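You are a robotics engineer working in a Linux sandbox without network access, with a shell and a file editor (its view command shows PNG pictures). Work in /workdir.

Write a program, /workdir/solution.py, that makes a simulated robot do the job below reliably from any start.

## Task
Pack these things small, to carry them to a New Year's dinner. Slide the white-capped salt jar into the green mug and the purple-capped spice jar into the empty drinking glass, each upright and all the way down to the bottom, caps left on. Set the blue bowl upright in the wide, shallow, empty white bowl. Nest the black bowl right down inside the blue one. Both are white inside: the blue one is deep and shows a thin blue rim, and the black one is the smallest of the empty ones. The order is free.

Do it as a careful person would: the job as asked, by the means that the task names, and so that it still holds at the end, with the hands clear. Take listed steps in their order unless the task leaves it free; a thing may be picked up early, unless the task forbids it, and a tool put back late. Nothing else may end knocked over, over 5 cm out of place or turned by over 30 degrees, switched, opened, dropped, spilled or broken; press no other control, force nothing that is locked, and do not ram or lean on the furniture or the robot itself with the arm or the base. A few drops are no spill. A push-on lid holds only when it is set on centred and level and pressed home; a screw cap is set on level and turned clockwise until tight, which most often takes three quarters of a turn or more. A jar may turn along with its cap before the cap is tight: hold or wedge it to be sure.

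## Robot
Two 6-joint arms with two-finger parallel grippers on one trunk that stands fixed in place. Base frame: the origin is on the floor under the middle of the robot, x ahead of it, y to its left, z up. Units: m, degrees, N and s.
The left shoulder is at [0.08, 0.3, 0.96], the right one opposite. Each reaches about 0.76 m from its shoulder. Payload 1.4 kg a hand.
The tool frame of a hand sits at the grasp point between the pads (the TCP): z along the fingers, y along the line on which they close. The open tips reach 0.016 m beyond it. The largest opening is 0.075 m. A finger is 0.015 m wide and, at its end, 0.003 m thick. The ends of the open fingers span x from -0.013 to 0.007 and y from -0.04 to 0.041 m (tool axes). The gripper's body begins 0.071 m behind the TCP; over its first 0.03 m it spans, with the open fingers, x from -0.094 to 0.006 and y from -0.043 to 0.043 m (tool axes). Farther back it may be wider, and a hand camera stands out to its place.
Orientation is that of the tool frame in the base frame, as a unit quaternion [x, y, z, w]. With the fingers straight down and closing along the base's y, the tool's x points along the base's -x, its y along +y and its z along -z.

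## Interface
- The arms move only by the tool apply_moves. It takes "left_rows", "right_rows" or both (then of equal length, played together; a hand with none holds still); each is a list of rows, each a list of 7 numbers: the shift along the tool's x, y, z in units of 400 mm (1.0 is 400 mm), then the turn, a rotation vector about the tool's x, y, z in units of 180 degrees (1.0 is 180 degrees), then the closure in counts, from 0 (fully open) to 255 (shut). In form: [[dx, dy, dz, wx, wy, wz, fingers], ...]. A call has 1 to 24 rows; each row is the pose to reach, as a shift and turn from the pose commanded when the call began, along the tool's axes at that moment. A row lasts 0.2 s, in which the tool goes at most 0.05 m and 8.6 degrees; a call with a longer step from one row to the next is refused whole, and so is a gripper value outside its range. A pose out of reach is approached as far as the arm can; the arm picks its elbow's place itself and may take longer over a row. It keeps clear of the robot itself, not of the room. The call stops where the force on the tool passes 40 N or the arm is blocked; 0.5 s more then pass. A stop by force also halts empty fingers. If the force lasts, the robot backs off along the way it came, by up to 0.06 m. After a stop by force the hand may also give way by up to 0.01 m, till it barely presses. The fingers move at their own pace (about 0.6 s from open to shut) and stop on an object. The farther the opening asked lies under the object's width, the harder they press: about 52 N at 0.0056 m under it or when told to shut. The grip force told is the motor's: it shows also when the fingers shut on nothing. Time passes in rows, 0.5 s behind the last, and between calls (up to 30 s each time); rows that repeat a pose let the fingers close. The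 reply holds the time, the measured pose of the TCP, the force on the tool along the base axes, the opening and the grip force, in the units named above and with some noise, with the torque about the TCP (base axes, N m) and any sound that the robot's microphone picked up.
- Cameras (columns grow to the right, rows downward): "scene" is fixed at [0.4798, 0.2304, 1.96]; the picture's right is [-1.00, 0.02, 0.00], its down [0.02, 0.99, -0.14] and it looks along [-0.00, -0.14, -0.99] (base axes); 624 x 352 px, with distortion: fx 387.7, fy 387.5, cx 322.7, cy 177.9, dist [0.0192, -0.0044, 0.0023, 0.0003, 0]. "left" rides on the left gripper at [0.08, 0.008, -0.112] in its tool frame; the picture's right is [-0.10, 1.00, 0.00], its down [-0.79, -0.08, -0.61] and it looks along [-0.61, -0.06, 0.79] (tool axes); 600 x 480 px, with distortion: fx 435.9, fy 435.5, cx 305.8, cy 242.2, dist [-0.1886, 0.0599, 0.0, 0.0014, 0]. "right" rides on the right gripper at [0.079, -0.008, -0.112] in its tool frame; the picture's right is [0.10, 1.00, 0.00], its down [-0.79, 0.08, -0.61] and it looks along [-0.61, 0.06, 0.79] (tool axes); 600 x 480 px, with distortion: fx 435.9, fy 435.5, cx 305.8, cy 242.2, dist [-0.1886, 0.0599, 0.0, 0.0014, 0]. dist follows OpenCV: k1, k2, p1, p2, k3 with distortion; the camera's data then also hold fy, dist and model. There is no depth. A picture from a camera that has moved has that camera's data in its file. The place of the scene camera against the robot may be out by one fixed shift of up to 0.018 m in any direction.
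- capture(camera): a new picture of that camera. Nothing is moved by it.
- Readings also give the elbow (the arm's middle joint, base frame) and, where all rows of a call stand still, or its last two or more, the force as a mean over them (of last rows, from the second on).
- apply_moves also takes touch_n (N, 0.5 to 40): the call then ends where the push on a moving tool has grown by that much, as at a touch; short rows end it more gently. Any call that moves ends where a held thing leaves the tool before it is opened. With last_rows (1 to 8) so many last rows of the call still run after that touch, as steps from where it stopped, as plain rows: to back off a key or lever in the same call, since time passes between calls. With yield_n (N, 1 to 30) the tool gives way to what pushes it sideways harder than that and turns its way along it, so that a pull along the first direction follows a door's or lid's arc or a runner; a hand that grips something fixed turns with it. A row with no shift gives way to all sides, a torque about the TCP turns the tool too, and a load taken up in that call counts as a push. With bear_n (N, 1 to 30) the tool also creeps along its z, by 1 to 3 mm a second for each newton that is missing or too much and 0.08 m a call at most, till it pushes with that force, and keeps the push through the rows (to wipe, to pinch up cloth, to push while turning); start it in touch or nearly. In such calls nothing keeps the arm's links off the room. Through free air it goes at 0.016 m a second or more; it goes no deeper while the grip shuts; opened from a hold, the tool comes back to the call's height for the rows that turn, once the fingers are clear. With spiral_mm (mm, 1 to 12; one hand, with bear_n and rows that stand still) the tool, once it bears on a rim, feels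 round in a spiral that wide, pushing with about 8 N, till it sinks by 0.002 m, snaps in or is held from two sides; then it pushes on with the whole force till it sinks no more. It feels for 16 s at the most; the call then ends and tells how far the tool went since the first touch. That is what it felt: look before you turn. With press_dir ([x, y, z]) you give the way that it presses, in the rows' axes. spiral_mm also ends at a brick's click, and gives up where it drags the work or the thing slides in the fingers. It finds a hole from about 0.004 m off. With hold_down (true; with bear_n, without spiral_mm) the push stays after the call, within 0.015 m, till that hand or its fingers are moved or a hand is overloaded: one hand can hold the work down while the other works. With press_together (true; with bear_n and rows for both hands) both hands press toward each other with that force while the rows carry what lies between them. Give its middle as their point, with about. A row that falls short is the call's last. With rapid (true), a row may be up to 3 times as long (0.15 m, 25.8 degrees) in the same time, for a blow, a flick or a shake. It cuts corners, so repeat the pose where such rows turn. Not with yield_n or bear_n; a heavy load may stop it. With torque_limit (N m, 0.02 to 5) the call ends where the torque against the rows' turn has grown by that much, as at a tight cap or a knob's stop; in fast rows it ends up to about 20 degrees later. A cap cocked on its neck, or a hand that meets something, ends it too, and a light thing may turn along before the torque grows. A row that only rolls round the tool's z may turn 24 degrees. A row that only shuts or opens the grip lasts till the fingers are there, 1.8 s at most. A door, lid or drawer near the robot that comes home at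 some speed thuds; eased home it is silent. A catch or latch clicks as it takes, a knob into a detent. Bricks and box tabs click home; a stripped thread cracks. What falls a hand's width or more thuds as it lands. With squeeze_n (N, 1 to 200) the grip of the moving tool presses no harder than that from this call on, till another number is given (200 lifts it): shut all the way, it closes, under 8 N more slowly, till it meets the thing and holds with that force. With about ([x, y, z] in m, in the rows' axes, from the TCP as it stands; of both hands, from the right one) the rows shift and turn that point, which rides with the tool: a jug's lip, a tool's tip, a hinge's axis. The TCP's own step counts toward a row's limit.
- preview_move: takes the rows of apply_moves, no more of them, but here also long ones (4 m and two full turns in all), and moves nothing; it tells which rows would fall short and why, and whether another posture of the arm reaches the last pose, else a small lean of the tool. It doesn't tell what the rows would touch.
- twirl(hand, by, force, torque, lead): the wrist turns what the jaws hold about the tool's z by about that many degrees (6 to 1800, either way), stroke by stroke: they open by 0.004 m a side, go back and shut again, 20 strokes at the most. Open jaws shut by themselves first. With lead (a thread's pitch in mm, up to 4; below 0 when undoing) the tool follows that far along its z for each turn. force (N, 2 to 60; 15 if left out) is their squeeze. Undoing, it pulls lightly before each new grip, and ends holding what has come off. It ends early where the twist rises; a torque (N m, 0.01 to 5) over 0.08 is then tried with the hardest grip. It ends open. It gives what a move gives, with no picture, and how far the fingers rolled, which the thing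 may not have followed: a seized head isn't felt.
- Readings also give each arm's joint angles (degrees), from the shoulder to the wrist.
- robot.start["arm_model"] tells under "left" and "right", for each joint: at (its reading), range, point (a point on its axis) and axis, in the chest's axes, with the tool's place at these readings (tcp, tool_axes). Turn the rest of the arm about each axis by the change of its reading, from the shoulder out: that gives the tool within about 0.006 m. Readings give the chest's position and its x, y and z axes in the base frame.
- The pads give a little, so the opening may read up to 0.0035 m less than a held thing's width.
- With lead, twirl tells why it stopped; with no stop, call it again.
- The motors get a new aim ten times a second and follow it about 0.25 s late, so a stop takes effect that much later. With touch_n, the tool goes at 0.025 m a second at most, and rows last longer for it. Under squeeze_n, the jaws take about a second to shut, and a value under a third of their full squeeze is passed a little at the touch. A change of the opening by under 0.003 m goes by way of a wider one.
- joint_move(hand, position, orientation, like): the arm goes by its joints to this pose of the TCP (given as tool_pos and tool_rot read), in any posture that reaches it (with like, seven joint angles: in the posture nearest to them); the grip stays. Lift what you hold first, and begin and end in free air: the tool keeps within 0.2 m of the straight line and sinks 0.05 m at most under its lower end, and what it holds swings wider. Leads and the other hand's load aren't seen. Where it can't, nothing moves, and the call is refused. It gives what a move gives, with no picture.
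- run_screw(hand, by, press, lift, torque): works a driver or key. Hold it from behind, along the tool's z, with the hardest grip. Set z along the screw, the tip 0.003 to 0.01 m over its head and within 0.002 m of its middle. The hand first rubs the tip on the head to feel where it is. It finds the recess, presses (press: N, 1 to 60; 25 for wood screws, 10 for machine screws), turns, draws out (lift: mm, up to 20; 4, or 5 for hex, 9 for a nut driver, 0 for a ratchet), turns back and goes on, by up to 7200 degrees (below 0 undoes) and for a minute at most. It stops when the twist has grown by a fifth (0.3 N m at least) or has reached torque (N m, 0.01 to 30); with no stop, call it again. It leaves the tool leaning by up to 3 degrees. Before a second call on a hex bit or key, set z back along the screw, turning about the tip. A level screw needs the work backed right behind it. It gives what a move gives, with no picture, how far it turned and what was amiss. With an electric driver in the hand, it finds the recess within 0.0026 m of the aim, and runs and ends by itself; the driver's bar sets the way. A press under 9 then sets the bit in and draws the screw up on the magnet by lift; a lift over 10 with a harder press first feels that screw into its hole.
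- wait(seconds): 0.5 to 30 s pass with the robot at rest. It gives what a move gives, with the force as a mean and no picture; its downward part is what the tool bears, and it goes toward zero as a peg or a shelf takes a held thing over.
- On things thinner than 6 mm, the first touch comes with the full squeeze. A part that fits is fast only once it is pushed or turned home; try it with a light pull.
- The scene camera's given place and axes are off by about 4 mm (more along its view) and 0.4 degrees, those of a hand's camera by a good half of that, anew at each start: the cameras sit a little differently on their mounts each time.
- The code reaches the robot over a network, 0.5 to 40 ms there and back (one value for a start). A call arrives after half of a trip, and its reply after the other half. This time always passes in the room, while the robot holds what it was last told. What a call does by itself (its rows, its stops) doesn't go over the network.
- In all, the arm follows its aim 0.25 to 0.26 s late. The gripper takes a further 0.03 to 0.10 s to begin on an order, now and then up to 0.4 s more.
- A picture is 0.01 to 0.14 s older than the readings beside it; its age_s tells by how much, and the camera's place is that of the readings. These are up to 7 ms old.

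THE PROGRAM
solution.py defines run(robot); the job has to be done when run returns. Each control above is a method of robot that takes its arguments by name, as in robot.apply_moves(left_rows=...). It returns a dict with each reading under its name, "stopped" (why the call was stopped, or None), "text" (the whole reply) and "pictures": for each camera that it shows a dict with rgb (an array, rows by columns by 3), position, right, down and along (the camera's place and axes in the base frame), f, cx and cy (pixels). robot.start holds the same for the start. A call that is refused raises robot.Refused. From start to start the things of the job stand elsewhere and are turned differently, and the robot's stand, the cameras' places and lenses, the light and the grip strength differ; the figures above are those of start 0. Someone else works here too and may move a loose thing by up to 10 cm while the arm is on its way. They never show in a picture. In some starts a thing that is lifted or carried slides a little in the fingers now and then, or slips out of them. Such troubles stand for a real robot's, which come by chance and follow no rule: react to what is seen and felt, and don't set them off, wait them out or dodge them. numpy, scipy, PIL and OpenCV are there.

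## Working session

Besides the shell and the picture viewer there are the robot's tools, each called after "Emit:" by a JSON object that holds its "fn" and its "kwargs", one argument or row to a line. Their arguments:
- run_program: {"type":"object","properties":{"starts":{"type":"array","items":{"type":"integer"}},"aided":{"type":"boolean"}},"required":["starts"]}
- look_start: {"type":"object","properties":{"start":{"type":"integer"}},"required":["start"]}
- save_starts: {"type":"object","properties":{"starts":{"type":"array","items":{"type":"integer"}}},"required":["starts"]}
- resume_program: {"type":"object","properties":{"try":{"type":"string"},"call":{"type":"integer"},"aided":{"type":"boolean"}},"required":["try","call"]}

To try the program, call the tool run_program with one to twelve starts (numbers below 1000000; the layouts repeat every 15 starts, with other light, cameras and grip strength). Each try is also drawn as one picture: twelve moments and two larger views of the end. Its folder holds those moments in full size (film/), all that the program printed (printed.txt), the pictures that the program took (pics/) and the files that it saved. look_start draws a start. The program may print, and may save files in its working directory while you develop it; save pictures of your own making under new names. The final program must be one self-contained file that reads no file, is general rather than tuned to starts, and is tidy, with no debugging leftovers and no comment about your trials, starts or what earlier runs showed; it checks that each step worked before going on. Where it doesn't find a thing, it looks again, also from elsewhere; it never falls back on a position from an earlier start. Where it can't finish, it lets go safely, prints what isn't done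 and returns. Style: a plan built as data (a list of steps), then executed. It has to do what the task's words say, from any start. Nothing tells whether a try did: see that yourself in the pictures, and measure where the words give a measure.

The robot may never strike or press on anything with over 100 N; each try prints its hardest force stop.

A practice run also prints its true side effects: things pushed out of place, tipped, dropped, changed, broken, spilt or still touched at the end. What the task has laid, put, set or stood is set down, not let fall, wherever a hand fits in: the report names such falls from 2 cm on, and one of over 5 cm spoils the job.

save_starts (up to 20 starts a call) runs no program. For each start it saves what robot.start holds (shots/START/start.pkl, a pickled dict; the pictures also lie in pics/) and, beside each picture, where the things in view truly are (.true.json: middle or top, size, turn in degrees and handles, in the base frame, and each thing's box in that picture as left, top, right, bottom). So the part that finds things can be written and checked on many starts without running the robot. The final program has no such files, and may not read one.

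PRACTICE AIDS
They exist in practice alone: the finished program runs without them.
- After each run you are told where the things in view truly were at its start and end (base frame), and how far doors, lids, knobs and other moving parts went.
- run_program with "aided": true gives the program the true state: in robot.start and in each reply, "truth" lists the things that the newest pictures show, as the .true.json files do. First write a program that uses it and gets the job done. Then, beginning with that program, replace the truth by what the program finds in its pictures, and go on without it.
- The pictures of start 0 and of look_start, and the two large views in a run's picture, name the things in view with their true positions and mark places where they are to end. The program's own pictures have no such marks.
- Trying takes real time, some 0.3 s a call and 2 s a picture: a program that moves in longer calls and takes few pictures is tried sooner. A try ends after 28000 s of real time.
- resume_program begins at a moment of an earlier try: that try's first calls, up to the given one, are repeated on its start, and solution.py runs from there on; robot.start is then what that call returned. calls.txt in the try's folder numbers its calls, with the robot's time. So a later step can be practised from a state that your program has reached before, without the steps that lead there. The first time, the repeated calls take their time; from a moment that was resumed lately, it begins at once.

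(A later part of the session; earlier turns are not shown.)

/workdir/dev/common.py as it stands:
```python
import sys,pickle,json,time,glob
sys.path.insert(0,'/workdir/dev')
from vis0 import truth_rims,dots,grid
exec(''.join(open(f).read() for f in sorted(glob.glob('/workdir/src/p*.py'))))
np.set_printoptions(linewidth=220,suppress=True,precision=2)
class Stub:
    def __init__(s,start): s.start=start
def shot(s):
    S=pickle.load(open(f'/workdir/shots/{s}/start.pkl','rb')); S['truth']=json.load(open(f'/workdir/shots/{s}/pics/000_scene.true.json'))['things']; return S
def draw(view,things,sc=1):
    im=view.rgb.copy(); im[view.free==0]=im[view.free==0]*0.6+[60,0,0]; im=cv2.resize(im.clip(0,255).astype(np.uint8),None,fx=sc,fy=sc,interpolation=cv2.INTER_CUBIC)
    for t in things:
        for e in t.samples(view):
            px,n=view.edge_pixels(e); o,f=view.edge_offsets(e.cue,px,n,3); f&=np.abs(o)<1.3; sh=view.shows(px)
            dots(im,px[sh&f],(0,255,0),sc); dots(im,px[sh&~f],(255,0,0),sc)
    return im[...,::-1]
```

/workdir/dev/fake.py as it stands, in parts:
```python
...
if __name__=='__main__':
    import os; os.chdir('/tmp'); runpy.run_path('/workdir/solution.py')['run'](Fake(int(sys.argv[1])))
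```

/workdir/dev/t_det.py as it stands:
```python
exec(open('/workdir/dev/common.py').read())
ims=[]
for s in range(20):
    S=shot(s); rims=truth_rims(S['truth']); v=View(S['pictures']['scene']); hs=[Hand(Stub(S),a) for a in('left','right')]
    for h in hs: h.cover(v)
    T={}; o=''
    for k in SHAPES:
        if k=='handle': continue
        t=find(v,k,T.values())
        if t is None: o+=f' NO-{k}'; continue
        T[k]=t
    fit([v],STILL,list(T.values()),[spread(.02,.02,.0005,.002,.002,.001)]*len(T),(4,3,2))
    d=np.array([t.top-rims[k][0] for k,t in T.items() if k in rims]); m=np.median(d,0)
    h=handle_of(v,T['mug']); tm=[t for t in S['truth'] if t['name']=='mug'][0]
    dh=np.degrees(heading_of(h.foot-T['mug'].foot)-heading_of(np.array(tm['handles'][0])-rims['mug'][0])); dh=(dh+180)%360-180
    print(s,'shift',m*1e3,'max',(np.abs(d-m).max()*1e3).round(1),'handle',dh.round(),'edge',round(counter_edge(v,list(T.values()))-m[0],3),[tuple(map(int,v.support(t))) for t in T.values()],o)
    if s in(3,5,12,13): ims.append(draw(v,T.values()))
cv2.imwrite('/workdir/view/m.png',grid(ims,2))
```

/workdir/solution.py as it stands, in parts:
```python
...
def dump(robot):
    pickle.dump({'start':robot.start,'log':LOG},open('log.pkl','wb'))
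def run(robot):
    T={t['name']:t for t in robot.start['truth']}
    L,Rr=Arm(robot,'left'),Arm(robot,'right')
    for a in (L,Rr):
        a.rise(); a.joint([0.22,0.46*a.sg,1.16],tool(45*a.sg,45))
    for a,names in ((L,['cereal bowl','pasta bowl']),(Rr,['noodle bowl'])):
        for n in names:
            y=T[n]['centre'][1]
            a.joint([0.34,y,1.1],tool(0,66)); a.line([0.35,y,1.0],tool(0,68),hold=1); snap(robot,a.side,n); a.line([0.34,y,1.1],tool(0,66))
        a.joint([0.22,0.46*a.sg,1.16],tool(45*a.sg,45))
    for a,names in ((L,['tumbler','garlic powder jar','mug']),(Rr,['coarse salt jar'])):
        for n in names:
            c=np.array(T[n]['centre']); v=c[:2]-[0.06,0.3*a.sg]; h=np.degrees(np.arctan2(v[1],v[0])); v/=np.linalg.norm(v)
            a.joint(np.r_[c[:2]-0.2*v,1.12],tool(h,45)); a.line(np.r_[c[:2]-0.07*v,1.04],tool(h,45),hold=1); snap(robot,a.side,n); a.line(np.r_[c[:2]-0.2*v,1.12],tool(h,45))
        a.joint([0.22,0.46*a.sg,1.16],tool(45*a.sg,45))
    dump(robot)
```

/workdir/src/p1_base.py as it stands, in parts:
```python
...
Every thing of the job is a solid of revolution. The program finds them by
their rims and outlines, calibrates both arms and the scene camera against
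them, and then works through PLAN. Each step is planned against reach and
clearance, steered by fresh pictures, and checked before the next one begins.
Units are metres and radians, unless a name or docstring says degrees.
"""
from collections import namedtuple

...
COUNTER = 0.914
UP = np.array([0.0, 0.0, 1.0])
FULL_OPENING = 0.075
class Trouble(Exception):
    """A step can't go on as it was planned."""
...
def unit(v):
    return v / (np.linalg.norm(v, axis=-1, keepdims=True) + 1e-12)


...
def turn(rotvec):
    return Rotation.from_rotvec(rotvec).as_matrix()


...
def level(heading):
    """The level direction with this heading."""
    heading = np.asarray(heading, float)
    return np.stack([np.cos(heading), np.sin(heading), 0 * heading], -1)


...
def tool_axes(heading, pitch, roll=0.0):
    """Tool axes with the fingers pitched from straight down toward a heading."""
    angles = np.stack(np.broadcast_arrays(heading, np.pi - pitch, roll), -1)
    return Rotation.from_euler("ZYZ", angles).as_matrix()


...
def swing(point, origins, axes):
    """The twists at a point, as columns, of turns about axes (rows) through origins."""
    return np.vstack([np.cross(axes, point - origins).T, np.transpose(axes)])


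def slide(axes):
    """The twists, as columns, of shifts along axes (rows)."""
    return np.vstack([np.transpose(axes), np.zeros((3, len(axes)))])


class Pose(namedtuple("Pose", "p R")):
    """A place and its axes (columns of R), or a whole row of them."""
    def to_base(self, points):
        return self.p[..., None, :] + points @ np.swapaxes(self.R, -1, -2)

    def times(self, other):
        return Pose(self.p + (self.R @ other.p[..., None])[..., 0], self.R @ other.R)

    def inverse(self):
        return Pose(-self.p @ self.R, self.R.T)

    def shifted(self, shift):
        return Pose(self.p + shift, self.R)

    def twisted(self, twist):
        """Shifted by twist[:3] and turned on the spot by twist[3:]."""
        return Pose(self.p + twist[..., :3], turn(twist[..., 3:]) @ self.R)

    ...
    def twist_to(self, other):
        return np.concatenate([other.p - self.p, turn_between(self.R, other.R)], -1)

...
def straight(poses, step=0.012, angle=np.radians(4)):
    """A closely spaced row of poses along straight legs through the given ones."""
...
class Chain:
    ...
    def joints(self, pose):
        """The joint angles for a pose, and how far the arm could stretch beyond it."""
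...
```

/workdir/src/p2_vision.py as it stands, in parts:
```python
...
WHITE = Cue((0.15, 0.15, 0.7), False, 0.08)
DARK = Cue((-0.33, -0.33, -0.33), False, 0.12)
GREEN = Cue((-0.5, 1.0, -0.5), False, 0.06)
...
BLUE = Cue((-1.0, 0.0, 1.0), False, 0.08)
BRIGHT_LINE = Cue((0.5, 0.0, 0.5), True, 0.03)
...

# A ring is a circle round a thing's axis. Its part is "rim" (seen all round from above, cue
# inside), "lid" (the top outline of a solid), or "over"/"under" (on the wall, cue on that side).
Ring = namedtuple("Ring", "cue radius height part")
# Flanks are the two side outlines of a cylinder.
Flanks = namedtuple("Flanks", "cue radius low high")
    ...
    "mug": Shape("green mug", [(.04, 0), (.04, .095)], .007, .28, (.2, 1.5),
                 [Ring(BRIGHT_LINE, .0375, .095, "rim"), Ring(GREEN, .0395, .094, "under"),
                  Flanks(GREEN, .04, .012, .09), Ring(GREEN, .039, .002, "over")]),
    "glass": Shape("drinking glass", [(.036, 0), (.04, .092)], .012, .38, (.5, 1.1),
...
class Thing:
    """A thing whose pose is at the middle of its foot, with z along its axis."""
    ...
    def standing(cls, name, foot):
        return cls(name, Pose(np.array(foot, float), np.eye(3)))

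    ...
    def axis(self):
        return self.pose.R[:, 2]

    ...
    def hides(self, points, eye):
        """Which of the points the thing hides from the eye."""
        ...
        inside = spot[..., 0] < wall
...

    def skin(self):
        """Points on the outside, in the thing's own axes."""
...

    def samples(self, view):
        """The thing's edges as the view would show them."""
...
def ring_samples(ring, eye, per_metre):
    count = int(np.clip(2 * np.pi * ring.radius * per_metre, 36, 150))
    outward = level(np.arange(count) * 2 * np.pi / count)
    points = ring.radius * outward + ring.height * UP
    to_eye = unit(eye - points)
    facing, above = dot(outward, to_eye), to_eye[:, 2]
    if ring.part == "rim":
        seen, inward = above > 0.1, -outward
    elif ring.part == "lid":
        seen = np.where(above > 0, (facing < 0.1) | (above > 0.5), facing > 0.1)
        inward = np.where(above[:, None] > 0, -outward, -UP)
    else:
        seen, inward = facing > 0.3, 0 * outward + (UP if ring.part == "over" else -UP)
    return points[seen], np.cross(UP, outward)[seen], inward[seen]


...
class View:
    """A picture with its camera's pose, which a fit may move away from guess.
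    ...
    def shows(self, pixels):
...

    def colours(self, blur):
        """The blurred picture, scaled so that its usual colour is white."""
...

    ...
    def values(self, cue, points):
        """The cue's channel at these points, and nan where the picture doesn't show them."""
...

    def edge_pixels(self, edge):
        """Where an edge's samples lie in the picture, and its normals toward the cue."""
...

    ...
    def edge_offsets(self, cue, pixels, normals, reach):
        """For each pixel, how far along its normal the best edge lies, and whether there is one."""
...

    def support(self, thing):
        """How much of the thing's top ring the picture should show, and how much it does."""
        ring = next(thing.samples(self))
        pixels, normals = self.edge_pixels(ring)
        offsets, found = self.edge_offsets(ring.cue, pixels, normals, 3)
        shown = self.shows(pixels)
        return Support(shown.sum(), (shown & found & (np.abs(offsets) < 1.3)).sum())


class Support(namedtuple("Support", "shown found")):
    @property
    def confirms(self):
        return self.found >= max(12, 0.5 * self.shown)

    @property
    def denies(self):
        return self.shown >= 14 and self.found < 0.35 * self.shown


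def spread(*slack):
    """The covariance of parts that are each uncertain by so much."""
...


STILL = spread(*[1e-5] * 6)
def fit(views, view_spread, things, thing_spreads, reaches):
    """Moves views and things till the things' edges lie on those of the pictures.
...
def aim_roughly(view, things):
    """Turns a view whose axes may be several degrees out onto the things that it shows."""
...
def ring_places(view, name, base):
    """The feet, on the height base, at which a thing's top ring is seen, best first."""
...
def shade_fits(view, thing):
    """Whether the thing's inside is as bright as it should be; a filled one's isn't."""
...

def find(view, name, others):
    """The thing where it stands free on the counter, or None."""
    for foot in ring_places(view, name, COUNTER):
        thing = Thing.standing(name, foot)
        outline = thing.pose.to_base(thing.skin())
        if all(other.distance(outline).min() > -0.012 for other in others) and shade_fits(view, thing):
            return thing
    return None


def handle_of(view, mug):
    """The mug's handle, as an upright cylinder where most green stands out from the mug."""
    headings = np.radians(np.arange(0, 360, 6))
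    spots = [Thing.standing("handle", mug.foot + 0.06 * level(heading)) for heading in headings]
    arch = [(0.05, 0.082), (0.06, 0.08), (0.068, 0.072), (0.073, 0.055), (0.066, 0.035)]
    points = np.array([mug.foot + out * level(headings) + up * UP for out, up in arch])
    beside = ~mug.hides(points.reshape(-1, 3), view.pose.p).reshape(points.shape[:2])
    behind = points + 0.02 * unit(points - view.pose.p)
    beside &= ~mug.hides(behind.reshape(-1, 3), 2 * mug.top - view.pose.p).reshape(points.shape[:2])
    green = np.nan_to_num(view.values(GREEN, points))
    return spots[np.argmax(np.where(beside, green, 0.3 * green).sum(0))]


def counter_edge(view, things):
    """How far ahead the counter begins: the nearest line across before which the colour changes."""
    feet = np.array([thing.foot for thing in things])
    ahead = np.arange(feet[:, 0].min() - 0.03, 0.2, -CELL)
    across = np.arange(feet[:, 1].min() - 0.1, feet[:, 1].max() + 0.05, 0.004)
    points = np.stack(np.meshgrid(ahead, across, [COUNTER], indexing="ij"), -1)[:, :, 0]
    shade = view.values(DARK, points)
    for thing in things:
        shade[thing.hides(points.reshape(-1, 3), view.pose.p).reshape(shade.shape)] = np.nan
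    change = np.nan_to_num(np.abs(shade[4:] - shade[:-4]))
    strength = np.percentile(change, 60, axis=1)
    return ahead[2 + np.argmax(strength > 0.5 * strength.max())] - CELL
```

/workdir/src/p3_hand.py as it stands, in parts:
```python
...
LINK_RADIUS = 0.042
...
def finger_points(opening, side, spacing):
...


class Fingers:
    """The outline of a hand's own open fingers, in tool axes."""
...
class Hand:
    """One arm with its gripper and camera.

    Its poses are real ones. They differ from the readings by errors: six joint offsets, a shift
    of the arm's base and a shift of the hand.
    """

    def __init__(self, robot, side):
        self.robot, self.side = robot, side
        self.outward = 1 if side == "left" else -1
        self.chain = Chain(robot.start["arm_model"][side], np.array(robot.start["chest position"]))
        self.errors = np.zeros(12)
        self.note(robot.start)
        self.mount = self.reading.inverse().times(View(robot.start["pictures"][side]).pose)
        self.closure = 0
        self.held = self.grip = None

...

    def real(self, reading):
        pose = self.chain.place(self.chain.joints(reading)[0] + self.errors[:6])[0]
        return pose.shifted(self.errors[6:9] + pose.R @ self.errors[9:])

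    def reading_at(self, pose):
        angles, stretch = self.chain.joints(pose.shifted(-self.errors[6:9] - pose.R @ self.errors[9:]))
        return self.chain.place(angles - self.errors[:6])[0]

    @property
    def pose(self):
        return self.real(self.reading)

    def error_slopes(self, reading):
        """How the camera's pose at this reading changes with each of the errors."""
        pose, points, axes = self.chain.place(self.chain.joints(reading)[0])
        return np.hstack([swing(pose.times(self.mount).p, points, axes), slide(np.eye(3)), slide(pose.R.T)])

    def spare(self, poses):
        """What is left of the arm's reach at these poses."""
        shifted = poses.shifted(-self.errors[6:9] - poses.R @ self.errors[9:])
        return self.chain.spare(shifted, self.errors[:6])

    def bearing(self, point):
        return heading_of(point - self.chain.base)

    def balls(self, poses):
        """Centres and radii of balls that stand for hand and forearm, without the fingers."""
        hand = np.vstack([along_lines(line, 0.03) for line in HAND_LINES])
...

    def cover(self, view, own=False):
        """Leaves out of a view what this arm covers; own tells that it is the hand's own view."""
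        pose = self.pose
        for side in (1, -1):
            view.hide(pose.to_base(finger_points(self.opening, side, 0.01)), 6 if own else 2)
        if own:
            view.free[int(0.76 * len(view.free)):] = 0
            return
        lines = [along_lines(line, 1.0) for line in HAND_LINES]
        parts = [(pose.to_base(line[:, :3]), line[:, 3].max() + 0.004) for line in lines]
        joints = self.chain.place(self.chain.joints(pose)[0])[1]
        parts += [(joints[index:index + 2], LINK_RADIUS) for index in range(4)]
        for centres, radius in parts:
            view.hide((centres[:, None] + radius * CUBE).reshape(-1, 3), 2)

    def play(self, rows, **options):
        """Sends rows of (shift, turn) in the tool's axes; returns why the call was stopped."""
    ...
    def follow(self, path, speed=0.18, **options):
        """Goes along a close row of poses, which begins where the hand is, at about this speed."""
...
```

View /workdir/view/m.png

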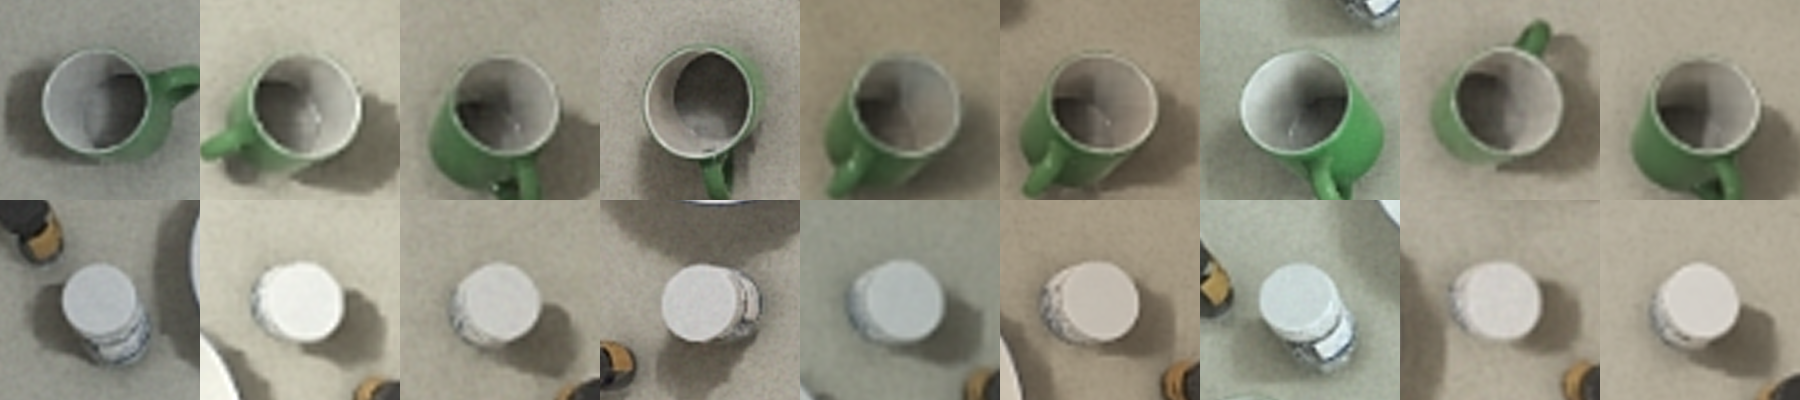

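```bash
cd /workdir && python3 - <<'E'
s=open('src/p2_vision.py').read()
s=s.replace('''# A ring is a circle round a thing's axis. Its part is "rim" (seen all round from above, cue
# inside), "lid" (the top outline of a solid), or "over"/"under" (on the wall, cue on that side).''','''# A ring is a circle round a thing's axis. Its part is "rim" (seen all round from above, cue
# inside), "far" (the far half of that), "lid" (the top outline of a solid), or "over" or "under"
# (on the near wall, with the cue on that side).''')
s=s.replace('''[Ring(BRIGHT_LINE, .0375, .095, "rim"), Ring(GREEN, .0395, .094, "under"),
                  Flanks(GREEN, .04, .012, .09), Ring(GREEN, .039, .002, "over")]),''','''[Ring(BRIGHT_LINE, .0375, .095, "rim"), Ring(WHITE, .039, .095, "far"),
                  Ring(GREEN, .0395, .094, "under"), Flanks(GREEN, .04, .012, .09),
                  Ring(GREEN, .039, .002, "over")]),''')
s=s.replace('''    elif ring.part == "lid":''','''    elif ring.part == "far":
        seen, inward = (above > 0.1) & (facing < -0.1), -outward
    elif ring.part == "lid":''')
a=s.index('    def support(self, thing):'); b=s.index('class Support(')
s=s[:a]+'''    def support(self, thing):
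        """How many of the thing's edge samples the picture should show, and how many it does."""
        shown = found = 0
        for edge in thing.samples(self):
            pixels, normals = self.edge_pixels(edge)
            offsets, sharp = self.edge_offsets(edge.cue, pixels, normals, 3)
            free = self.shows(pixels)
            shown += free.sum()
            found += (free & sharp & (np.abs(offsets) < 1.3)).sum()
        return Support(shown, found)


'''+s[b:]
a=s.index('def find(view, name, others):'); b=s.index('def handle_of(')
s=s[:a]+'''def find(view, name, others, near=None):
    """The thing where it stands free on the counter, or None; places near a point come first."""
    feet = list(ring_places(view, name, COUNTER))
    if near is not None:
        feet.sort(key=lambda foot: np.linalg.norm(foot - near) > 0.15)
    for foot in feet:
        thing = Thing.standing(name, foot)
        outline = thing.pose.to_base(thing.skin())
        if all(other.distance(outline).min() > -0.012 for other in others) and shade_fits(view, thing):
            return thing
    return None


'''+s[b:]
a=s.index('    shade = view.values(DARK, points)'); 
s=s[:a]+'''    colours = np.stack([view.values(cue, points) / cue.strong for cue in (DARK, BLUE)], -1)
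    for thing in things:
        colours[thing.hides(points.reshape(-1, 3), view.pose.p).reshape(points.shape[:2])] = np.nan
    change = np.nan_to_num(np.linalg.norm(colours[4:] - colours[:-4], axis=-1))
    strength = np.percentile(change, 60, axis=1)
    first = np.argmax(strength > min(0.5 * strength.max(), 0.6))
    return ahead[2 + first + np.argmax(strength[first:first + 4])]
'''
open('src/p2_vision.py','w').write(s)

s=open('src/p3_hand.py').read()
s=s.replace('''six joint offsets, a shift
    of the arm's base and a shift of the hand.''','''six joint offsets, a shift
    of the arm's base, and a shift and a turn of the hand.''')
s=s.replace("np.zeros(12)","np.zeros(15)")
a=s.index('    def real(self, reading):'); b=s.index('    def bearing(')
s=s[:a]+'''    def real(self, reading):
        pose = self.chain.place(self.chain.joints(reading)[0] + self.errors[:6])[0]
        return pose.shifted(self.errors[6:9]).times(Pose(self.errors[9:12], turn(self.errors[12:])))

    def on_chain(self, pose):
        """A real pose without the errors of base and hand."""
        return pose.shifted(-self.errors[6:9]).times(Pose(self.errors[9:12], turn(self.errors[12:])).inverse())

    def reading_at(self, pose):
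        return self.chain.place(self.chain.joints(self.on_chain(pose))[0] - self.errors[:6])[0]

    def spare(self, poses):
        """What is left of the arm's reach at these poses."""
        return self.chain.spare(self.on_chain(poses), self.errors[:6])

    @property
    def pose(self):
        return self.real(self.reading)

    def error_slopes(self, reading):
        """How the camera's pose at this reading changes with each of the errors."""
        pose, points, axes = self.chain.place(self.chain.joints(reading)[0] + self.errors[:6])
        camera = pose.times(self.mount).p
        return np.hstack([swing(camera, points, axes), slide(np.eye(3)),
                          slide(pose.R.T), swing(camera, pose.p, pose.R.T)])

'''+s[b:]
s=s.replace('''        joints = self.chain.place(self.chain.joints(pose)[0])[1]
        parts += [(joints[index:index + 2], LINK_RADIUS) for index in range(4)]
''','''        _, joints, axes = self.chain.place(self.chain.joints(pose)[0])
        parts += [(joints[index:index + 2], LINK_RADIUS) for index in range(4)]
        parts.append((joints[4:5] + 0.055 * axes[4], 0.035))
''')
open('src/p3_hand.py','w').write(s)
E
cat > src/p4_room.py <<'E'


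# ---------------------------------------------------------------- the room

JOB_THINGS = ("white", "blue", "black", "mug", "glass", "salt", "spice")

# How uncertain the scene camera and a hand's errors are at first, and from one pose to the next.
SCENE_SPREAD = spread(.011, .011, .011, .008, .008, .008)
FIRST_ERRORS = spread(*[.035] * 6, *[.008] * 3, *[.002] * 3, *[.004] * 3)
LATER_ERRORS = spread(*[.003] * 6, *[.001] * 3, *[.0003] * 3, *[.001] * 3)
SINGLE_VIEW = spread(.0012, .0012, .0012, .003, .003, .003)
MOUNT_SPREAD = spread(.002, .002, .002, .003, .003, .003)

# How far a thing may be from where it was thought to be.
ON_COUNTER = spread(.02, .02, .0005, .002, .002, .001)
SETTLED = spread(.0015, .0015, .0005, .002, .002, .001)

# A view with the hand that took it (None for the scene camera) and that hand's reading.
Shot = namedtuple("Shot", "view hand reading")


class Room:
    """The hands, the things on the counter, and the cameras that tell where they are."""

    def __init__(self, robot):
        self.robot = robot
        self.hands = [Hand(robot, side) for side in ("left", "right")]
        self.scene_pose = View(robot.start["pictures"]["scene"]).pose
        self.things = {}
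        self.handle = None
        self.edge = None

    def shoot(self, hand=None):
        """A new picture from a hand's camera or the scene camera."""
        camera = hand.side if hand else "scene"
        view = View(self.robot.capture(camera=camera)["pictures"][camera])
        view.pose = view.guess = hand.pose.times(hand.mount) if hand else self.scene_pose
        for other in self.hands:
            other.cover(view, own=other is hand)
        view.solids = [thing for thing in self.things.values() if thing.name != "glass"]
        return Shot(view, hand, hand and hand.reading)

    def adjust(self, shots, scene_spread, error_spread, things, thing_spreads, reaches):
        """Fits the things, the scene camera's pose and the hands' errors to the shots."""
        prior = block_diag(scene_spread, error_spread, error_spread)
        slopes = np.zeros((len(shots), 6, len(prior)))
        for slope, (view, hand, reading) in zip(slopes, shots):
            if hand:
                first = 6 + len(hand.errors) * self.hands.index(hand)
                slope[:, first:first + len(hand.errors)] = hand.error_slopes(reading)
                view.guess = hand.real(reading).times(hand.mount)
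            else:
                slope[:, :6] = np.eye(6)
                view.guess = self.scene_pose
        slopes = np.vstack(slopes)
        views = [shot.view for shot in shots]
        own = block_diag(*[SINGLE_VIEW if shot.hand else STILL for shot in shots])
        view_spread = slopes @ prior @ slopes.T + own
        fit(views, view_spread, things, thing_spreads, reaches)
        twists = np.concatenate([view.guess.twist_to(view.pose) for view in views])
        change = prior @ slopes.T @ np.linalg.solve(view_spread, twists)
        self.scene_pose = self.scene_pose.twisted(change[:6])
        for hand, part in zip(self.hands, np.split(change[6:], 2)):
            hand.errors += part

    def find_things(self):
        """Finds the things in a scene picture; returns the names of those that are missing."""
        self.things = {}
        view = self.shoot().view
        for name in JOB_THINGS + ("pepper",):
            near = self.things["salt"].foot if name == "pepper" and "salt" in self.things else None
            thing = find(view, name, self.things.values(), near)
            if thing:
                self.things[name] = thing
        things = list(self.things.values())
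        fit([view], STILL, things, [ON_COUNTER] * len(things), (4, 3, 2))
        if "mug" in self.things:
            self.handle = handle_of(view, self.things["mug"])
        if things:
            self.edge = counter_edge(view, things)
        return [name for name in JOB_THINGS if name not in self.things]

    def fit_mount(self, hand, views):
        """Finds how the hand's camera sits from the outline of its open fingers."""
        bare = [copy(view) for view in views]
        for view in bare:
            view.free, view.solids = np.ones_like(view.free), []
            view.pose = view.guess = hand.mount
        shared = np.kron(np.ones((len(bare),) * 2), MOUNT_SPREAD) + np.kron(np.eye(len(bare)), STILL)
        fit(bare, shared, [Fingers()], [STILL], (14, 8, 4, 3))
        hand.mount = bare[0].pose

    def calibrate(self, shots):
        """Finds the errors of arms and scene camera from shots of the things as they stand."""
        things = [self.things[name] for name in JOB_THINGS if name in self.things]
        for hand in self.hands:
            self.fit_mount(hand, [shot.view for shot in shots if shot.hand is hand])
        for view, hand, reading in shots:
            if hand:
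                view.guess = hand.real(reading).times(hand.mount)
                aim_roughly(view, things)
                fit([view], spread(.015, .015, .015, .06, .06, .06), things, [STILL] * len(things), (12, 8, 6, 4))
        for reaches in ((6, 4, 3), (3, 2, 2)):
            self.adjust(shots, SCENE_SPREAD, FIRST_ERRORS, things, [ON_COUNTER] * len(things), reaches)

    def obstacles(self):
        return list(self.things.values()) + ([self.handle] if self.handle else [])

    def clearance(self, points, radii, leave_out):
        """The least gap, over the last axis but one, between balls and the counter or a thing."""
        above, before = points[..., 2] - COUNTER, self.edge - points[..., 0]
        gaps = np.where((above > 0) & (before > 0), np.hypot(above, before), np.maximum(above, before)) - radii
        for thing in self.obstacles():
            if thing.name not in leave_out:
                reach = np.hypot(thing.radius, thing.height / 2) + radii + 0.05
                near = np.linalg.norm(points - (thing.foot + thing.top) / 2, axis=-1) < reach
                gaps[near] = np.minimum(gaps[near], thing.distance(points[near]) - (radii + 0 * gaps)[near])
        return np.minimum(gaps.min(-1), 0.05)

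    def hand_clearance(self, hand, poses, opening, absent=(), touched=()):
        """The hand's least gap at each pose; its fingers may come near what is touched."""
        fingers = np.vstack([finger_points(opening, side, 0.025) for side in (1, -1)])
        return np.minimum(self.clearance(*hand.balls(poses), absent),
                          self.clearance(poses.to_base(fingers), 0.0, (*absent, *touched)))
E
sed -i 's/^from collections import namedtuple$/from collections import namedtuple\nfrom copy import copy/' src/p1_base.py
cat > src/p5_plan.py <<'E'


# ---------------------------------------------------------------- planning

def route(room, hand, goal, gap):
    """A path by the joints to the goal, arched as high as it takes to keep the gap."""
    start, end = (hand.chain.joints(hand.on_chain(pose))[0] for pose in (hand.pose, goal))
    shares = np.linspace(0, 1, int(np.abs(end - start).max() / 0.03) + 21)
    absent = [hand.held.name] if hand.held else []
    options = []
    for arch in np.radians([0, 4, 8, 13, 19, 26]):
        for steep in (2.5, 6):
            rise = np.minimum(steep * np.minimum(shares, 1 - shares), 1)
            onward = shares if steep < 3 else np.clip(1.2 * shares - 0.1, 0, 1)
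            angles = start + onward[:, None] * (end - start)
            angles[:, 1] -= arch * np.sin(rise * np.pi / 2)
            path = hand.real(hand.chain.place(angles - hand.errors[:6])[0])
            gaps = room.hand_clearance(hand, path, hand.opening, absent)
            if hand.held:
                gaps = np.minimum(gaps, room.clearance(path.times(hand.grip).to_base(hand.held.skin()), 0.0, absent))
            from_start, to_end = (np.linalg.norm(path.p - path.p[index], axis=1) for index in (0, -1))
            allowed = np.minimum(gaps[0] + 0.2 * from_start, gaps[-1] + 0.2 * to_end) - 0.002
            lack = np.max(np.minimum(gap, allowed) - gaps)
            if lack <= 0:
                return path
            options.append((lack, path))
    lack, path = min(options, key=lambda option: option[0])
    if lack > gap / 2:
        raise Trouble(f"the {hand.side} arm finds no clear way")
    return path


def viewpoint(room, hand, point, pitch, roll, swerve):
    """A pose from which the hand's camera sees the point past its fingers, or None."""
    sight = unit(np.array([-0.25, 0.0, 1.0]))
    for extra in np.radians([0, 5, 10, 15]):
        for distance in (0.33, 0.38, 0.29):
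            R = tool_axes(hand.bearing(point) + swerve, pitch + extra, roll)
            pose = Pose(point - R @ (distance * sight + hand.mount.p), R)
            if hand.spare(pose) > 0.012 and room.hand_clearance(hand, pose, FULL_OPENING) > 0.04:
                return pose
    return None
E
cat > src/p6_job.py <<'E'


# ------------------------------------------------------------------ skills

def rise(hand):
    """Brings a hand up from in front of the counter, keeping back from its edge."""
    back = hand.pose.shifted([-0.03, 0, 0.02])
    hand.follow(straight([hand.pose, back, back.shifted(0.115 * UP)]))
    place = np.array([0.33, hand.pose.p[1], 1.16])
    by_joints(hand, Pose(place, tool_axes(hand.bearing(place), np.radians(32))))


def by_joints(hand, goal):
    start, end = (hand.chain.joints(pose)[0] for pose in (hand.reading, hand.reading_at(goal)))
    hand.follow(hand.real(hand.chain.place(np.linspace(start, end, 30))[0]), 0.2)


def parking(hand):
    """A pose beside the counter's working area, out of the scene camera's way."""
    return Pose(np.array([0.22, 0.46 * hand.outward, 1.16]), tool_axes(hand.outward * np.pi / 4, np.pi / 4))


def park(room, hand):
    if np.linalg.norm(hand.pose.p - parking(hand).p) > 0.03:
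        hand.follow(route(room, hand, parking(hand), 0.035), 0.2)


# What each hand looks at to find its errors, with pitch, roll and swerve in degrees.
SURVEY = [("own bowl", 25, 0, 0), ("white", 30, 80, 0), ("own jar", 50, 0, 20),
          ("mug", 55, 0, -20), ("white", 30, -80, 0), ("white", 40, 0, 0)]


def survey(room):
    """Takes pictures of the things with both hands."""
    shots = []
    for hand in room.hands:
        def nearest(*names):
            return min((room.things[name] for name in names),
                       key=lambda thing: np.linalg.norm(thing.foot - hand.chain.base))

        targets = {**room.things, "own bowl": nearest("blue", "black"), "own jar": nearest("salt", "spice")}
        for name, pitch, roll, swerve in SURVEY:
            point = (targets[name].foot + targets[name].top) / 2
            pose = viewpoint(room, hand, point, *np.radians([pitch, hand.outward * roll, hand.outward * swerve]))
            if pose:
                hand.follow(route(room, hand, pose, 0.035), 0.2)
                hand.play(np.zeros((2, 6)))
                shots.append(room.shoot(hand))
        park(room, hand)
    return shots


def get_ready(room):
    for hand in room.hands:
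        rise(hand)
        by_joints(hand, parking(hand))
    room.find_things()
    shots = survey(room)
    room.calibrate([room.shoot()] + shots)


def run(robot):
    room = Room(robot)
    get_ready(room)
E
cat > dev/harness.py <<'E'


# ======================= dev harness (not part of the final program) =======================
import pickle as _pk, time as _tm, traceback as _tb, sys as _sys
_dbgf = open('debug.txt', 'w')
np.set_printoptions(linewidth=220, suppress=True, precision=2)
def dbg(*a): print(*a, file=_dbgf, flush=True)
class _Tap:
    def __init__(s, robot):
        s.r = robot; s.start = robot.start; s.Refused = robot.Refused; s.log = []; s.truth = {}
        s.see(robot.start)
    def see(s, d):
        for t in d.get('truth') or []: s.truth[t['name']] = t
    def __getattr__(s, name):
        f = getattr(s.r, name)
        def call(**kw):
            d = f(**kw); s.log.append((name, kw, d)); s.see(d)
            if name == 'apply_moves':
                a = 'left' if 'left_rows' in kw else 'right'; r = kw[a + '_rows']
                dbg(f"  #{len(s.log)} {a[0]} n{len(r)} t{d['clock']:.0f} d{np.array(r[-1][:3])*400} p{np.array(d[a+'_tool_pos'])*1e3} F{d[a+'_contact_force']} w{d[a+'_grip_width']*1e3:.1f} g{d[a+'_gripper_force']}",
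                    {k: v for k, v in kw.items() if 'rows' not in k} or '', d['stopped'] or '', d.get('sound') or '')
            else: dbg(f'  #{len(s.log)}', name, kw)
            return d
        return call
exec(open('/workdir/dev/hooks.py').read())
_run = run
def run(robot):
    global TAP
    TAP = _Tap(robot); t = _tm.process_time()
    try: _run(TAP)
    except Exception: dbg(_tb.format_exc()); print('CRASH', _tb.format_exc()[-400:])
    finally:
        dbg('cpu', _tm.process_time() - t)
        if not getattr(robot, 'replay', 0): _pk.dump({'start': robot.start, 'log': TAP.log}, open('log.pkl', 'wb'))
E
cat > dev/hooks.py <<'E'
def _true():
    T=TAP.truth; o={}
    for n,k in(('noodle bowl','blue'),('pasta bowl','white'),('cereal bowl','black'),('tumbler','glass'),('coarse salt jar','salt'),('garlic powder jar','spice'),('mug','mug')):
        if n in T:
            c=np.array(T[n]['centre'],float)
            if k=='mug': c-=0.018*level(np.radians(T[n]['yaw']))
            o[k]=(c,T[n]['tilt'])
    return o
_MID=dict(blue=.0425,white=.0225,black=.034,glass=.046,salt=.04,spice=.043,mug=.0475)
def report(room,tag,names=None):
    T=_true()
    dbg(tag,' '.join(f"{k}{((t.foot+_MID[k]*t.axis-T[k][0])*1e3).round(1)}" + (f"tilt{np.degrees(t.tilt):.1f}/{T[k][1]}" if T[k][1] or t.tilt>0.01 else '') for k,t in room.things.items() if k in T and (not names or k in names)))
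def wrap(owner,name,after=None,before=None):
    f=owner[name] if isinstance(owner,dict) else getattr(owner,name)
    def g(*a,**k):
        if before: before(*a,**k)
        r=f(*a,**k)
        if after: after(r,*a,**k)
        return r
    if isinstance(owner,dict): owner[name]=g
    else: setattr(owner,name,g)
def _cal(r,room,shots):
    report(room,'calibrated')
    for h in room.hands: dbg(h.side,'joints',np.degrees(h.errors[:6]),'base',h.errors[6:9]*1e3,'tip',h.errors[9:12]*1e3,np.degrees(h.errors[12:]),'mount',h.mount.p*1e3)
    for v,h,rd in shots:
        tw=(h.real(rd).times(h.mount) if h else room.scene_pose).twist_to(v.pose)
        dbg(' ',h.side[0] if h else 's',tw[:3]*1e3,np.degrees(tw[3:]),' '.join(f'{k[:3]}{s.found}/{s.shown}' for k,t in room.things.items() for s in [v.support(t)] if s.shown))
wrap(Room,'calibrate',_cal)
wrap(Room,'find_things',lambda r,room:(report(room,'found'),dbg('missing',r,'edge',room.edge)))
E
cat > dev/build.py <<'E'
import glob,sys
s=''.join(open(f).read() for f in sorted(glob.glob('/workdir/src/p*.py')))
if 'final' not in sys.argv: s+=open('/workdir/dev/harness.py').read().replace("exec(open('/workdir/dev/hooks.py').read())",open('/workdir/dev/hooks.py').read())
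open('/workdir/solution.py','w').write(s); print(len(s.splitlines()),'lines')
E
cat > dev/fake2.py <<'E'
"""Stand-in with perfect kinematics; pictures are the start's. Catches crashes and row-limit errors."""
exec(open('/workdir/dev/common.py').read())
import os,runpy
class Fake:
    replay=1
    class Refused(Exception): pass
    def __init__(s,n):
        s.start=shot(n); s.d=dict(s.start); s.H={a:Hand(Stub(s.start),a) for a in('left','right')}
    def apply_moves(s,left_rows=None,right_rows=None,**kw):
        d=dict(s.d)
        for a,rows in(('left',left_rows),('right',right_rows)):
            if not rows: continue
            P0=Pose(np.array(d[a+'_tool_pos']),Rotation.from_quat(d[a+'_tool_rot']).as_matrix()); assert len(rows)<=24,len(rows); last=P0
            for r in rows:
                r=np.array(r); P=P0.times(Pose(r[:3]*0.4,turn(r[3:6]*np.pi))); tw=last.twist_to(P); last=P
                assert np.linalg.norm(tw[:3])<=0.05 and np.degrees(np.linalg.norm(tw[3:]))<=8.6,tw
                if s.H[a].spare(P)<0: print('SHORT',a,P.p,s.H[a].spare(P))
            d[a+'_tool_pos']=list(P.p); d[a+'_tool_rot']=list(Rotation.from_matrix(P.R).as_quat()); d[a+'_grip_width']=0.075*(1-r[6]/255)
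        s.d=d; return dict(d)
    def capture(s,camera): return dict(s.d)
    def wait(s,seconds): return dict(s.d)
os.chdir('/tmp')
for n in sys.argv[1:]: runpy.run_path('/workdir/solution.py')['run'](Fake(int(n)))
E
python3 dev/t_det.py | cut -c1-175 && python3 dev/build.py && time python3 dev/fake2.py 0 && cut -c1-150 /tmp/debug.txt | head -70
```

```text
0 shift [ 3.61 -2.62 -0.  ] max 1.9 handle -1.0 edge 0.399 [(110, 110), (87, 70), (61, 47), (59, 40), (39, 30), (44, 40), (36, 35), (36, 24)] 
1 shift [10.14  4.65 -0.  ] max 1.9 handle -5.0 edge 0.398 [(90, 88), (75, 64), (56, 36), (55, 32), (36, 23), (36, 33), (36, 36), (36, 20)] 
2 shift [-6.07  7.65  0.  ] max 5.7 handle 2.0 edge 0.398 [(84, 82), (65, 60), (37, 35), (55, 19), (36, 29), (36, 30), (56, 41), (36, 32)] 
3 shift [8.99 8.68 0.01] max 7.7 handle 4.0 edge 0.396 [(85, 82), (70, 56), (39, 31), (71, 39), (36, 25), (36, 31), (58, 50), (36, 33)] 
4 shift [6.98 0.6  0.01] max 5.2 handle -3.0 edge 0.396 [(131, 91), (98, 73), (82, 57), (66, 38), (46, 41), (38, 36), (36, 34), (36, 23)] 
5 shift [12.26  0.07  0.01] max 3.6 handle -2.0 edge 0.398 [(110, 110), (88, 76), (65, 45), (62, 46), (37, 25), (43, 39), (38, 37), (36, 22)] 
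6 shift [ 3.82  1.76 -0.  ] max 3.1 handle -1.0 edge 0.399 [(83, 81), (74, 65), (61, 49), (60, 28), (36, 27), (42, 42), (36, 34), (36, 30)] 
7 shift [ 0.43 -0.33  0.01] max 6.2 handle -4.0 edge 0.346 [(99, 99), (78, 65), (51, 39), (64, 33), (36, 25), (42, 40), (36, 33), (36, 25)] 
8 shift [-8.25  1.95  0.01] max 2.6 handle 2.0 edge 0.399 [(103, 99), (68, 68), (60, 45), (36, 29), (41, 40), (36, 36), (36, 23)]  NO-black
9 shift [-1.    0.91  0.  ] max 3.0 handle 1.0 edge 0.397 [(88, 88), (65, 59), (40, 37), (68, 35), (36, 25), (36, 30), (57, 47), (36, 23)] 
10 shift [ 1.79 -1.02  0.01] max 8.8 handle 2.0 edge 0.396 [(80, 78), (64, 58), (44, 36), (71, 38), (36, 33), (36, 30), (57, 37), (36, 30)] 
11 shift [7.94 4.77 0.  ] max 2.7 handle -1.0 edge 0.399 [(127, 125), (104, 80), (80, 56), (63, 40), (44, 34), (36, 35), (36, 34), (36, 22)] 
12 shift [ 2.97 -4.47  0.01] max 3.5 handle -0.0 edge 0.397 [(99, 96), (70, 66), (58, 46), (74, 41), (36, 35), (36, 34), (56, 41), (36, 29)] 
13 shift [ 0.16 -0.2   0.  ] max 4.4 handle -0.0 edge 0.4 [(124, 116), (73, 72), (74, 52), (86, 46), (46, 46), (48, 32), (38, 36), (36, 25)] 
14 shift [ 5.01 16.66  0.  ] max 6.2 handle -3.0 edge 0.448 [(89, 89), (77, 60), (51, 33), (56, 23), (36, 33), (36, 29), (46, 41), (36, 25)] 
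15 shift [0.55 0.85 0.01] max 4.7 handle -1.0 edge 0.391 [(120, 95), (93, 82), (69, 51), (63, 41), (43, 34), (45, 35), (36, 36), (36, 22)] 
16 shift [14.31 16.45  0.  ] max 5.5 handle -5.0 edge 0.399 [(90, 89), (78, 66), (53, 35), (55, 24), (36, 25), (36, 30), (48, 40), (36, 30)] 
17 shift [ 4.49 -6.8   0.  ] max 6.7 handle 2.0 edge 0.396 [(90, 88), (71, 68), (46, 45), (61, 27), (36, 27), (36, 31), (55, 46), (36, 27)] 
18 shift [0.15 4.2  0.  ] max 4.8 handle -2.0 edge 0.398 [(86, 84), (68, 60), (39, 33), (72, 36), (36, 27), (36, 35), (59, 48), (36, 29)] 
19 shift [-0.3  -0.11  0.  ] max 3.4 handle 3.0 edge 0.398 [(98, 95), (66, 62), (67, 50), (74, 43), (36, 30), (48, 41), (36, 36), (36, 25)] 
1111 lines
  #1 l n7 t0 d[  29.19   -1.08 -135.17] p[ 277.3  300.1 1019.9] F[0.5, 0.7, -0.8] w75.0 g0.0   
  #2 l n7 t0 d[ -53.54   -1.12 -139.78] p[ 330.   300.1 1160. ] F[0.5, 0.7, -0.8] w75.0 g0.0   
  #3 l n9 t0 d[ 93.24 159.94 -58.26] p[ 220.  460. 1160.] F[0.5, 0.7, -0.8] w75.0 g0.0   
  #4 r n7 t0 d[  29.19    0.81 -135.18] p[ 276.4 -300.2 1019.7] F[-0.2, -1.2, -0.9] w75.0 g0.1   
  #5 r n7 t0 d[ -54.44    0.84 -139.97] p[ 330.  -300.2 1160. ] F[-0.2, -1.2, -0.9] w75.0 g0.1   
  #6 r n9 t0 d[  93.18 -159.88  -58.23] p[ 220. -460. 1160.] F[-0.2, -1.2, -0.9] w75.0 g0.1   
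  #7 capture {'camera': 'scene'}
found white[ 3.6 -3.5  0.5] blue[ 3.8 -3.2  0.4] black[ 3.9 -2.4 -0. ] mug[ 1.7 -2.6  0.5] glass[ 3.6 -2.6 -0. ] salt[ 3.7 -2.6  0. ] spice[ 2.6 -1.9 
missing [] edge 0.4028506442105667
  #8 l n9 t0 d[  -5.39 -234.     82.11] p[ 429.21  338.28 1105.75] F[0.5, 0.7, -0.8] w75.0 g0.0   
  #9 l n2 t0 d[0. 0. 0.] p[ 429.21  338.28 1105.75] F[0.5, 0.7, -0.8] w75.0 g0.0   
  #10 capture {'camera': 'left'}
  #11 l n17 t0 d[  53.55 -200.46  -32.86] p[ 392.48  131.57 1112.9 ] F[0.5, 0.7, -0.8] w75.0 g0.0   
  #12 l n2 t0 d[0. 0. 0.] p[ 392.48  131.57 1112.9 ] F[0.5, 0.7, -0.8] w75.0 g0.0   
  #13 capture {'camera': 'left'}
  #14 l n18 t0 d[88.85 79.89 60.32] p[ 513.91  183.99 1092.28] F[0.5, 0.7, -0.8] w75.0 g0.0   
  #15 l n2 t0 d[0. 0. 0.] p[ 513.91  183.99 1092.28] F[0.5, 0.7, -0.8] w75.0 g0.0   
  #16 capture {'camera': 'left'}
  #17 l n9 t0 d[-32.34  -4.38  56.35] p[ 577.15  194.48 1080.84] F[0.5, 0.7, -0.8] w75.0 g0.0   
  #18 l n2 t0 d[0. 0. 0.] p[ 577.15  194.48 1080.84] F[0.5, 0.7, -0.8] w75.0 g0.0   
  #19 capture {'camera': 'left'}
  #20 l n15 t0 d[  21.62 -159.46 -101.21] p[ 405.03  124.59 1121.18] F[0.5, 0.7, -0.8] w75.0 g0.0   
  #21 l n2 t0 d[0. 0. 0.] p[ 405.03  124.59 1121.18] F[0.5, 0.7, -0.8] w75.0 g0.0   
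  #22 capture {'camera': 'left'}
  #23 l n13 t0 d[14.32 42.9   3.22] p[ 368.87  135.33 1096.02] F[0.5, 0.7, -0.8] w75.0 g0.0   
  #24 l n2 t0 d[0. 0. 0.] p[ 368.87  135.33 1096.02] F[0.5, 0.7, -0.8] w75.0 g0.0   
  #25 capture {'camera': 'left'}
  #26 l n13 t0 d[ 172.49  223.19 -228.25] p[ 220.  460. 1160.] F[0.5, 0.7, -0.8] w75.0 g0.0   
  #27 r n12 t0 d[ 58.28 321.27 -23.74] p[ 406.16 -191.82 1135.58] F[-0.2, -1.2, -0.9] w75.0 g0.1   
  #28 r n2 t0 d[0. 0. 0.] p[ 406.16 -191.82 1135.58] F[-0.2, -1.2, -0.9] w75.0 g0.1   
  #29 capture {'camera': 'right'}
  #30 r n16 t0 d[-38.51 192.71  49.72] p[ 408.95    9.47 1111.78] F[-0.2, -1.2, -0.9] w75.0 g0.1   
  #31 r n2 t0 d[0. 0. 0.] p[ 408.95    9.47 1111.78] F[-0.2, -1.2, -0.9] w75.0 g0.1   
  #32 capture {'camera': 'right'}
  #33 r n19 t0 d[164.51  -9.43  16.16] p[ 510.92 -118.82 1088.14] F[-0.2, -1.2, -0.9] w75.0 g0.1   
  #34 r n2 t0 d[0. 0. 0.] p[ 510.92 -118.82 1088.14] F[-0.2, -1.2, -0.9] w75.0 g0.1   
  #35 capture {'camera': 'right'}
  #36 r n10 t0 d[-26.82  50.16  47.42] p[ 569.05  -74.03 1078.2 ] F[-0.2, -1.2, -0.9] w75.0 g0.1   
  #37 r n2 t0 d[0. 0. 0.] p[ 569.05  -74.03 1078.2 ] F[-0.2, -1.2, -0.9] w75.0 g0.1   
  #38 capture {'camera': 'right'}
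  #39 r n15 t0 d[ -7.07 163.28  -6.16] p[ 440.74   26.97 1087.41] F[-0.2, -1.2, -0.9] w75.0 g0.1   
  #40 r n2 t0 d[0. 0. 0.] p[ 440.74   26.97 1087.41] F[-0.2, -1.2, -0.9] w75.0 g0.1   
  #41 capture {'camera': 'right'}
  #42 r n13 t0 d[ 23.67 -43.29 -35.52] p[ 386.66    0.22 1094.79] F[-0.2, -1.2, -0.9] w75.0 g0.1   
  #43 r n2 t0 d[0. 0. 0.] p[ 386.66    0.22 1094.79] F[-0.2, -1.2, -0.9] w75.0 g0.1   
  #44 capture {'camera': 'right'}
  #45 r n17 t0 d[ 287.28 -234.31 -326.18] p[ 220. -460. 1160.] F[-0.2, -1.2, -0.9] w75.0 g0.1   
  #46 capture {'camera': 'scene'}
calibrated white[  7.9 -17.5   1.1] blue[ 16.2 -17.7  -0.4] black[-16.2 -17.3   0.1] mug[-43.  -27.2   0.5] glass[ -1.6 -10.7   0.2] salt[  0.7 -14.5 
left joints [-5.99 -8.76  1.13 16.29  3.97 -5.42] base [47.33 34.46 18.95] tip [-6.88 -5.67 10.97] [ 0.19 -0.13 -0.01] mount [  76.53    7.94 -110.17]
right joints [ -2.42   9.33   2.84 -15.39   1.7   -5.  ] base [-35.38 -15.62  41.41] tip [-12.08 -14.16  -6.32] [ 0.62 -0.77  0.08] mount [  77.88   -
  s [-0.  0.  0.] [-0. -0. -0.] whi110/110 blu70/87 bla10/72 mug0/57 gla29/39 sal12/44 spi35/36 pep2/36
  l [-0.37  0.31 -1.72] [0.02 0.3  0.06] whi5/58 bla2/150 mug9/165 gla12/102
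  l [ 0.1  -0.68 -0.19] [-0.1   0.04 -0.09] whi0/112 blu0/36 mug1/71 sal1/51
  l [ 1.78 -0.93  1.87] [-0.03 -0.26 -0.13] whi0/13 mug9/280 gla7/122 spi1/110
  l [ 1.43 -0.44  1.33] [-0.32 -0.13  0.15] whi0/42 blu5/71 mug0/300 sal2/75 spi0/93 pep0/19
  l [ 0.25 -0.7   0.61] [-0.09  0.01 -0.04] whi3/86 bla0/70 mug8/216 gla0/90 spi0/29
  l [-1.04 -0.24 -1.13] [ 0.02  0.2  -0.13] whi7/143 blu6/75 bla0/46 mug0/199 gla1/38 sal10/34 spi0/73 pep0/9
  r [1.11 0.76 2.09] [ 0.16 -0.22  0.05] whi2/66 blu13/92 mug0/147 sal12/82 spi2/66 pep0/12
  r [-0.07  0.44  0.68] [0.06 0.06 0.03] whi5/77 bla0/71 gla2/91 spi0/72
  r [ 0.27 -0.62  0.67] [-0.03 -0.07 -0.05] blu4/61 mug0/101 sal23/71 pep1/34
  r [-0.07 -0.29 -0.3 ] [-0.05 -0.    0.03] whi8/45 blu1/9 bla0/22 mug22/317 spi10/73
  r [ 0.18 -0.09  0.03] [-0.01  0.02 -0.02] whi3/78 blu0/3 mug0/116 sal0/6 spi3/97
  r [-0.01 -0.63 -1.52] [-0.18  0.16 -0.06] whi10/93 bla47/127 mug0/185 gla21/81 spi0/83
cpu 12.60706577
real	0m10.070s
user	0m12.141s
sys	0m1.001s
```

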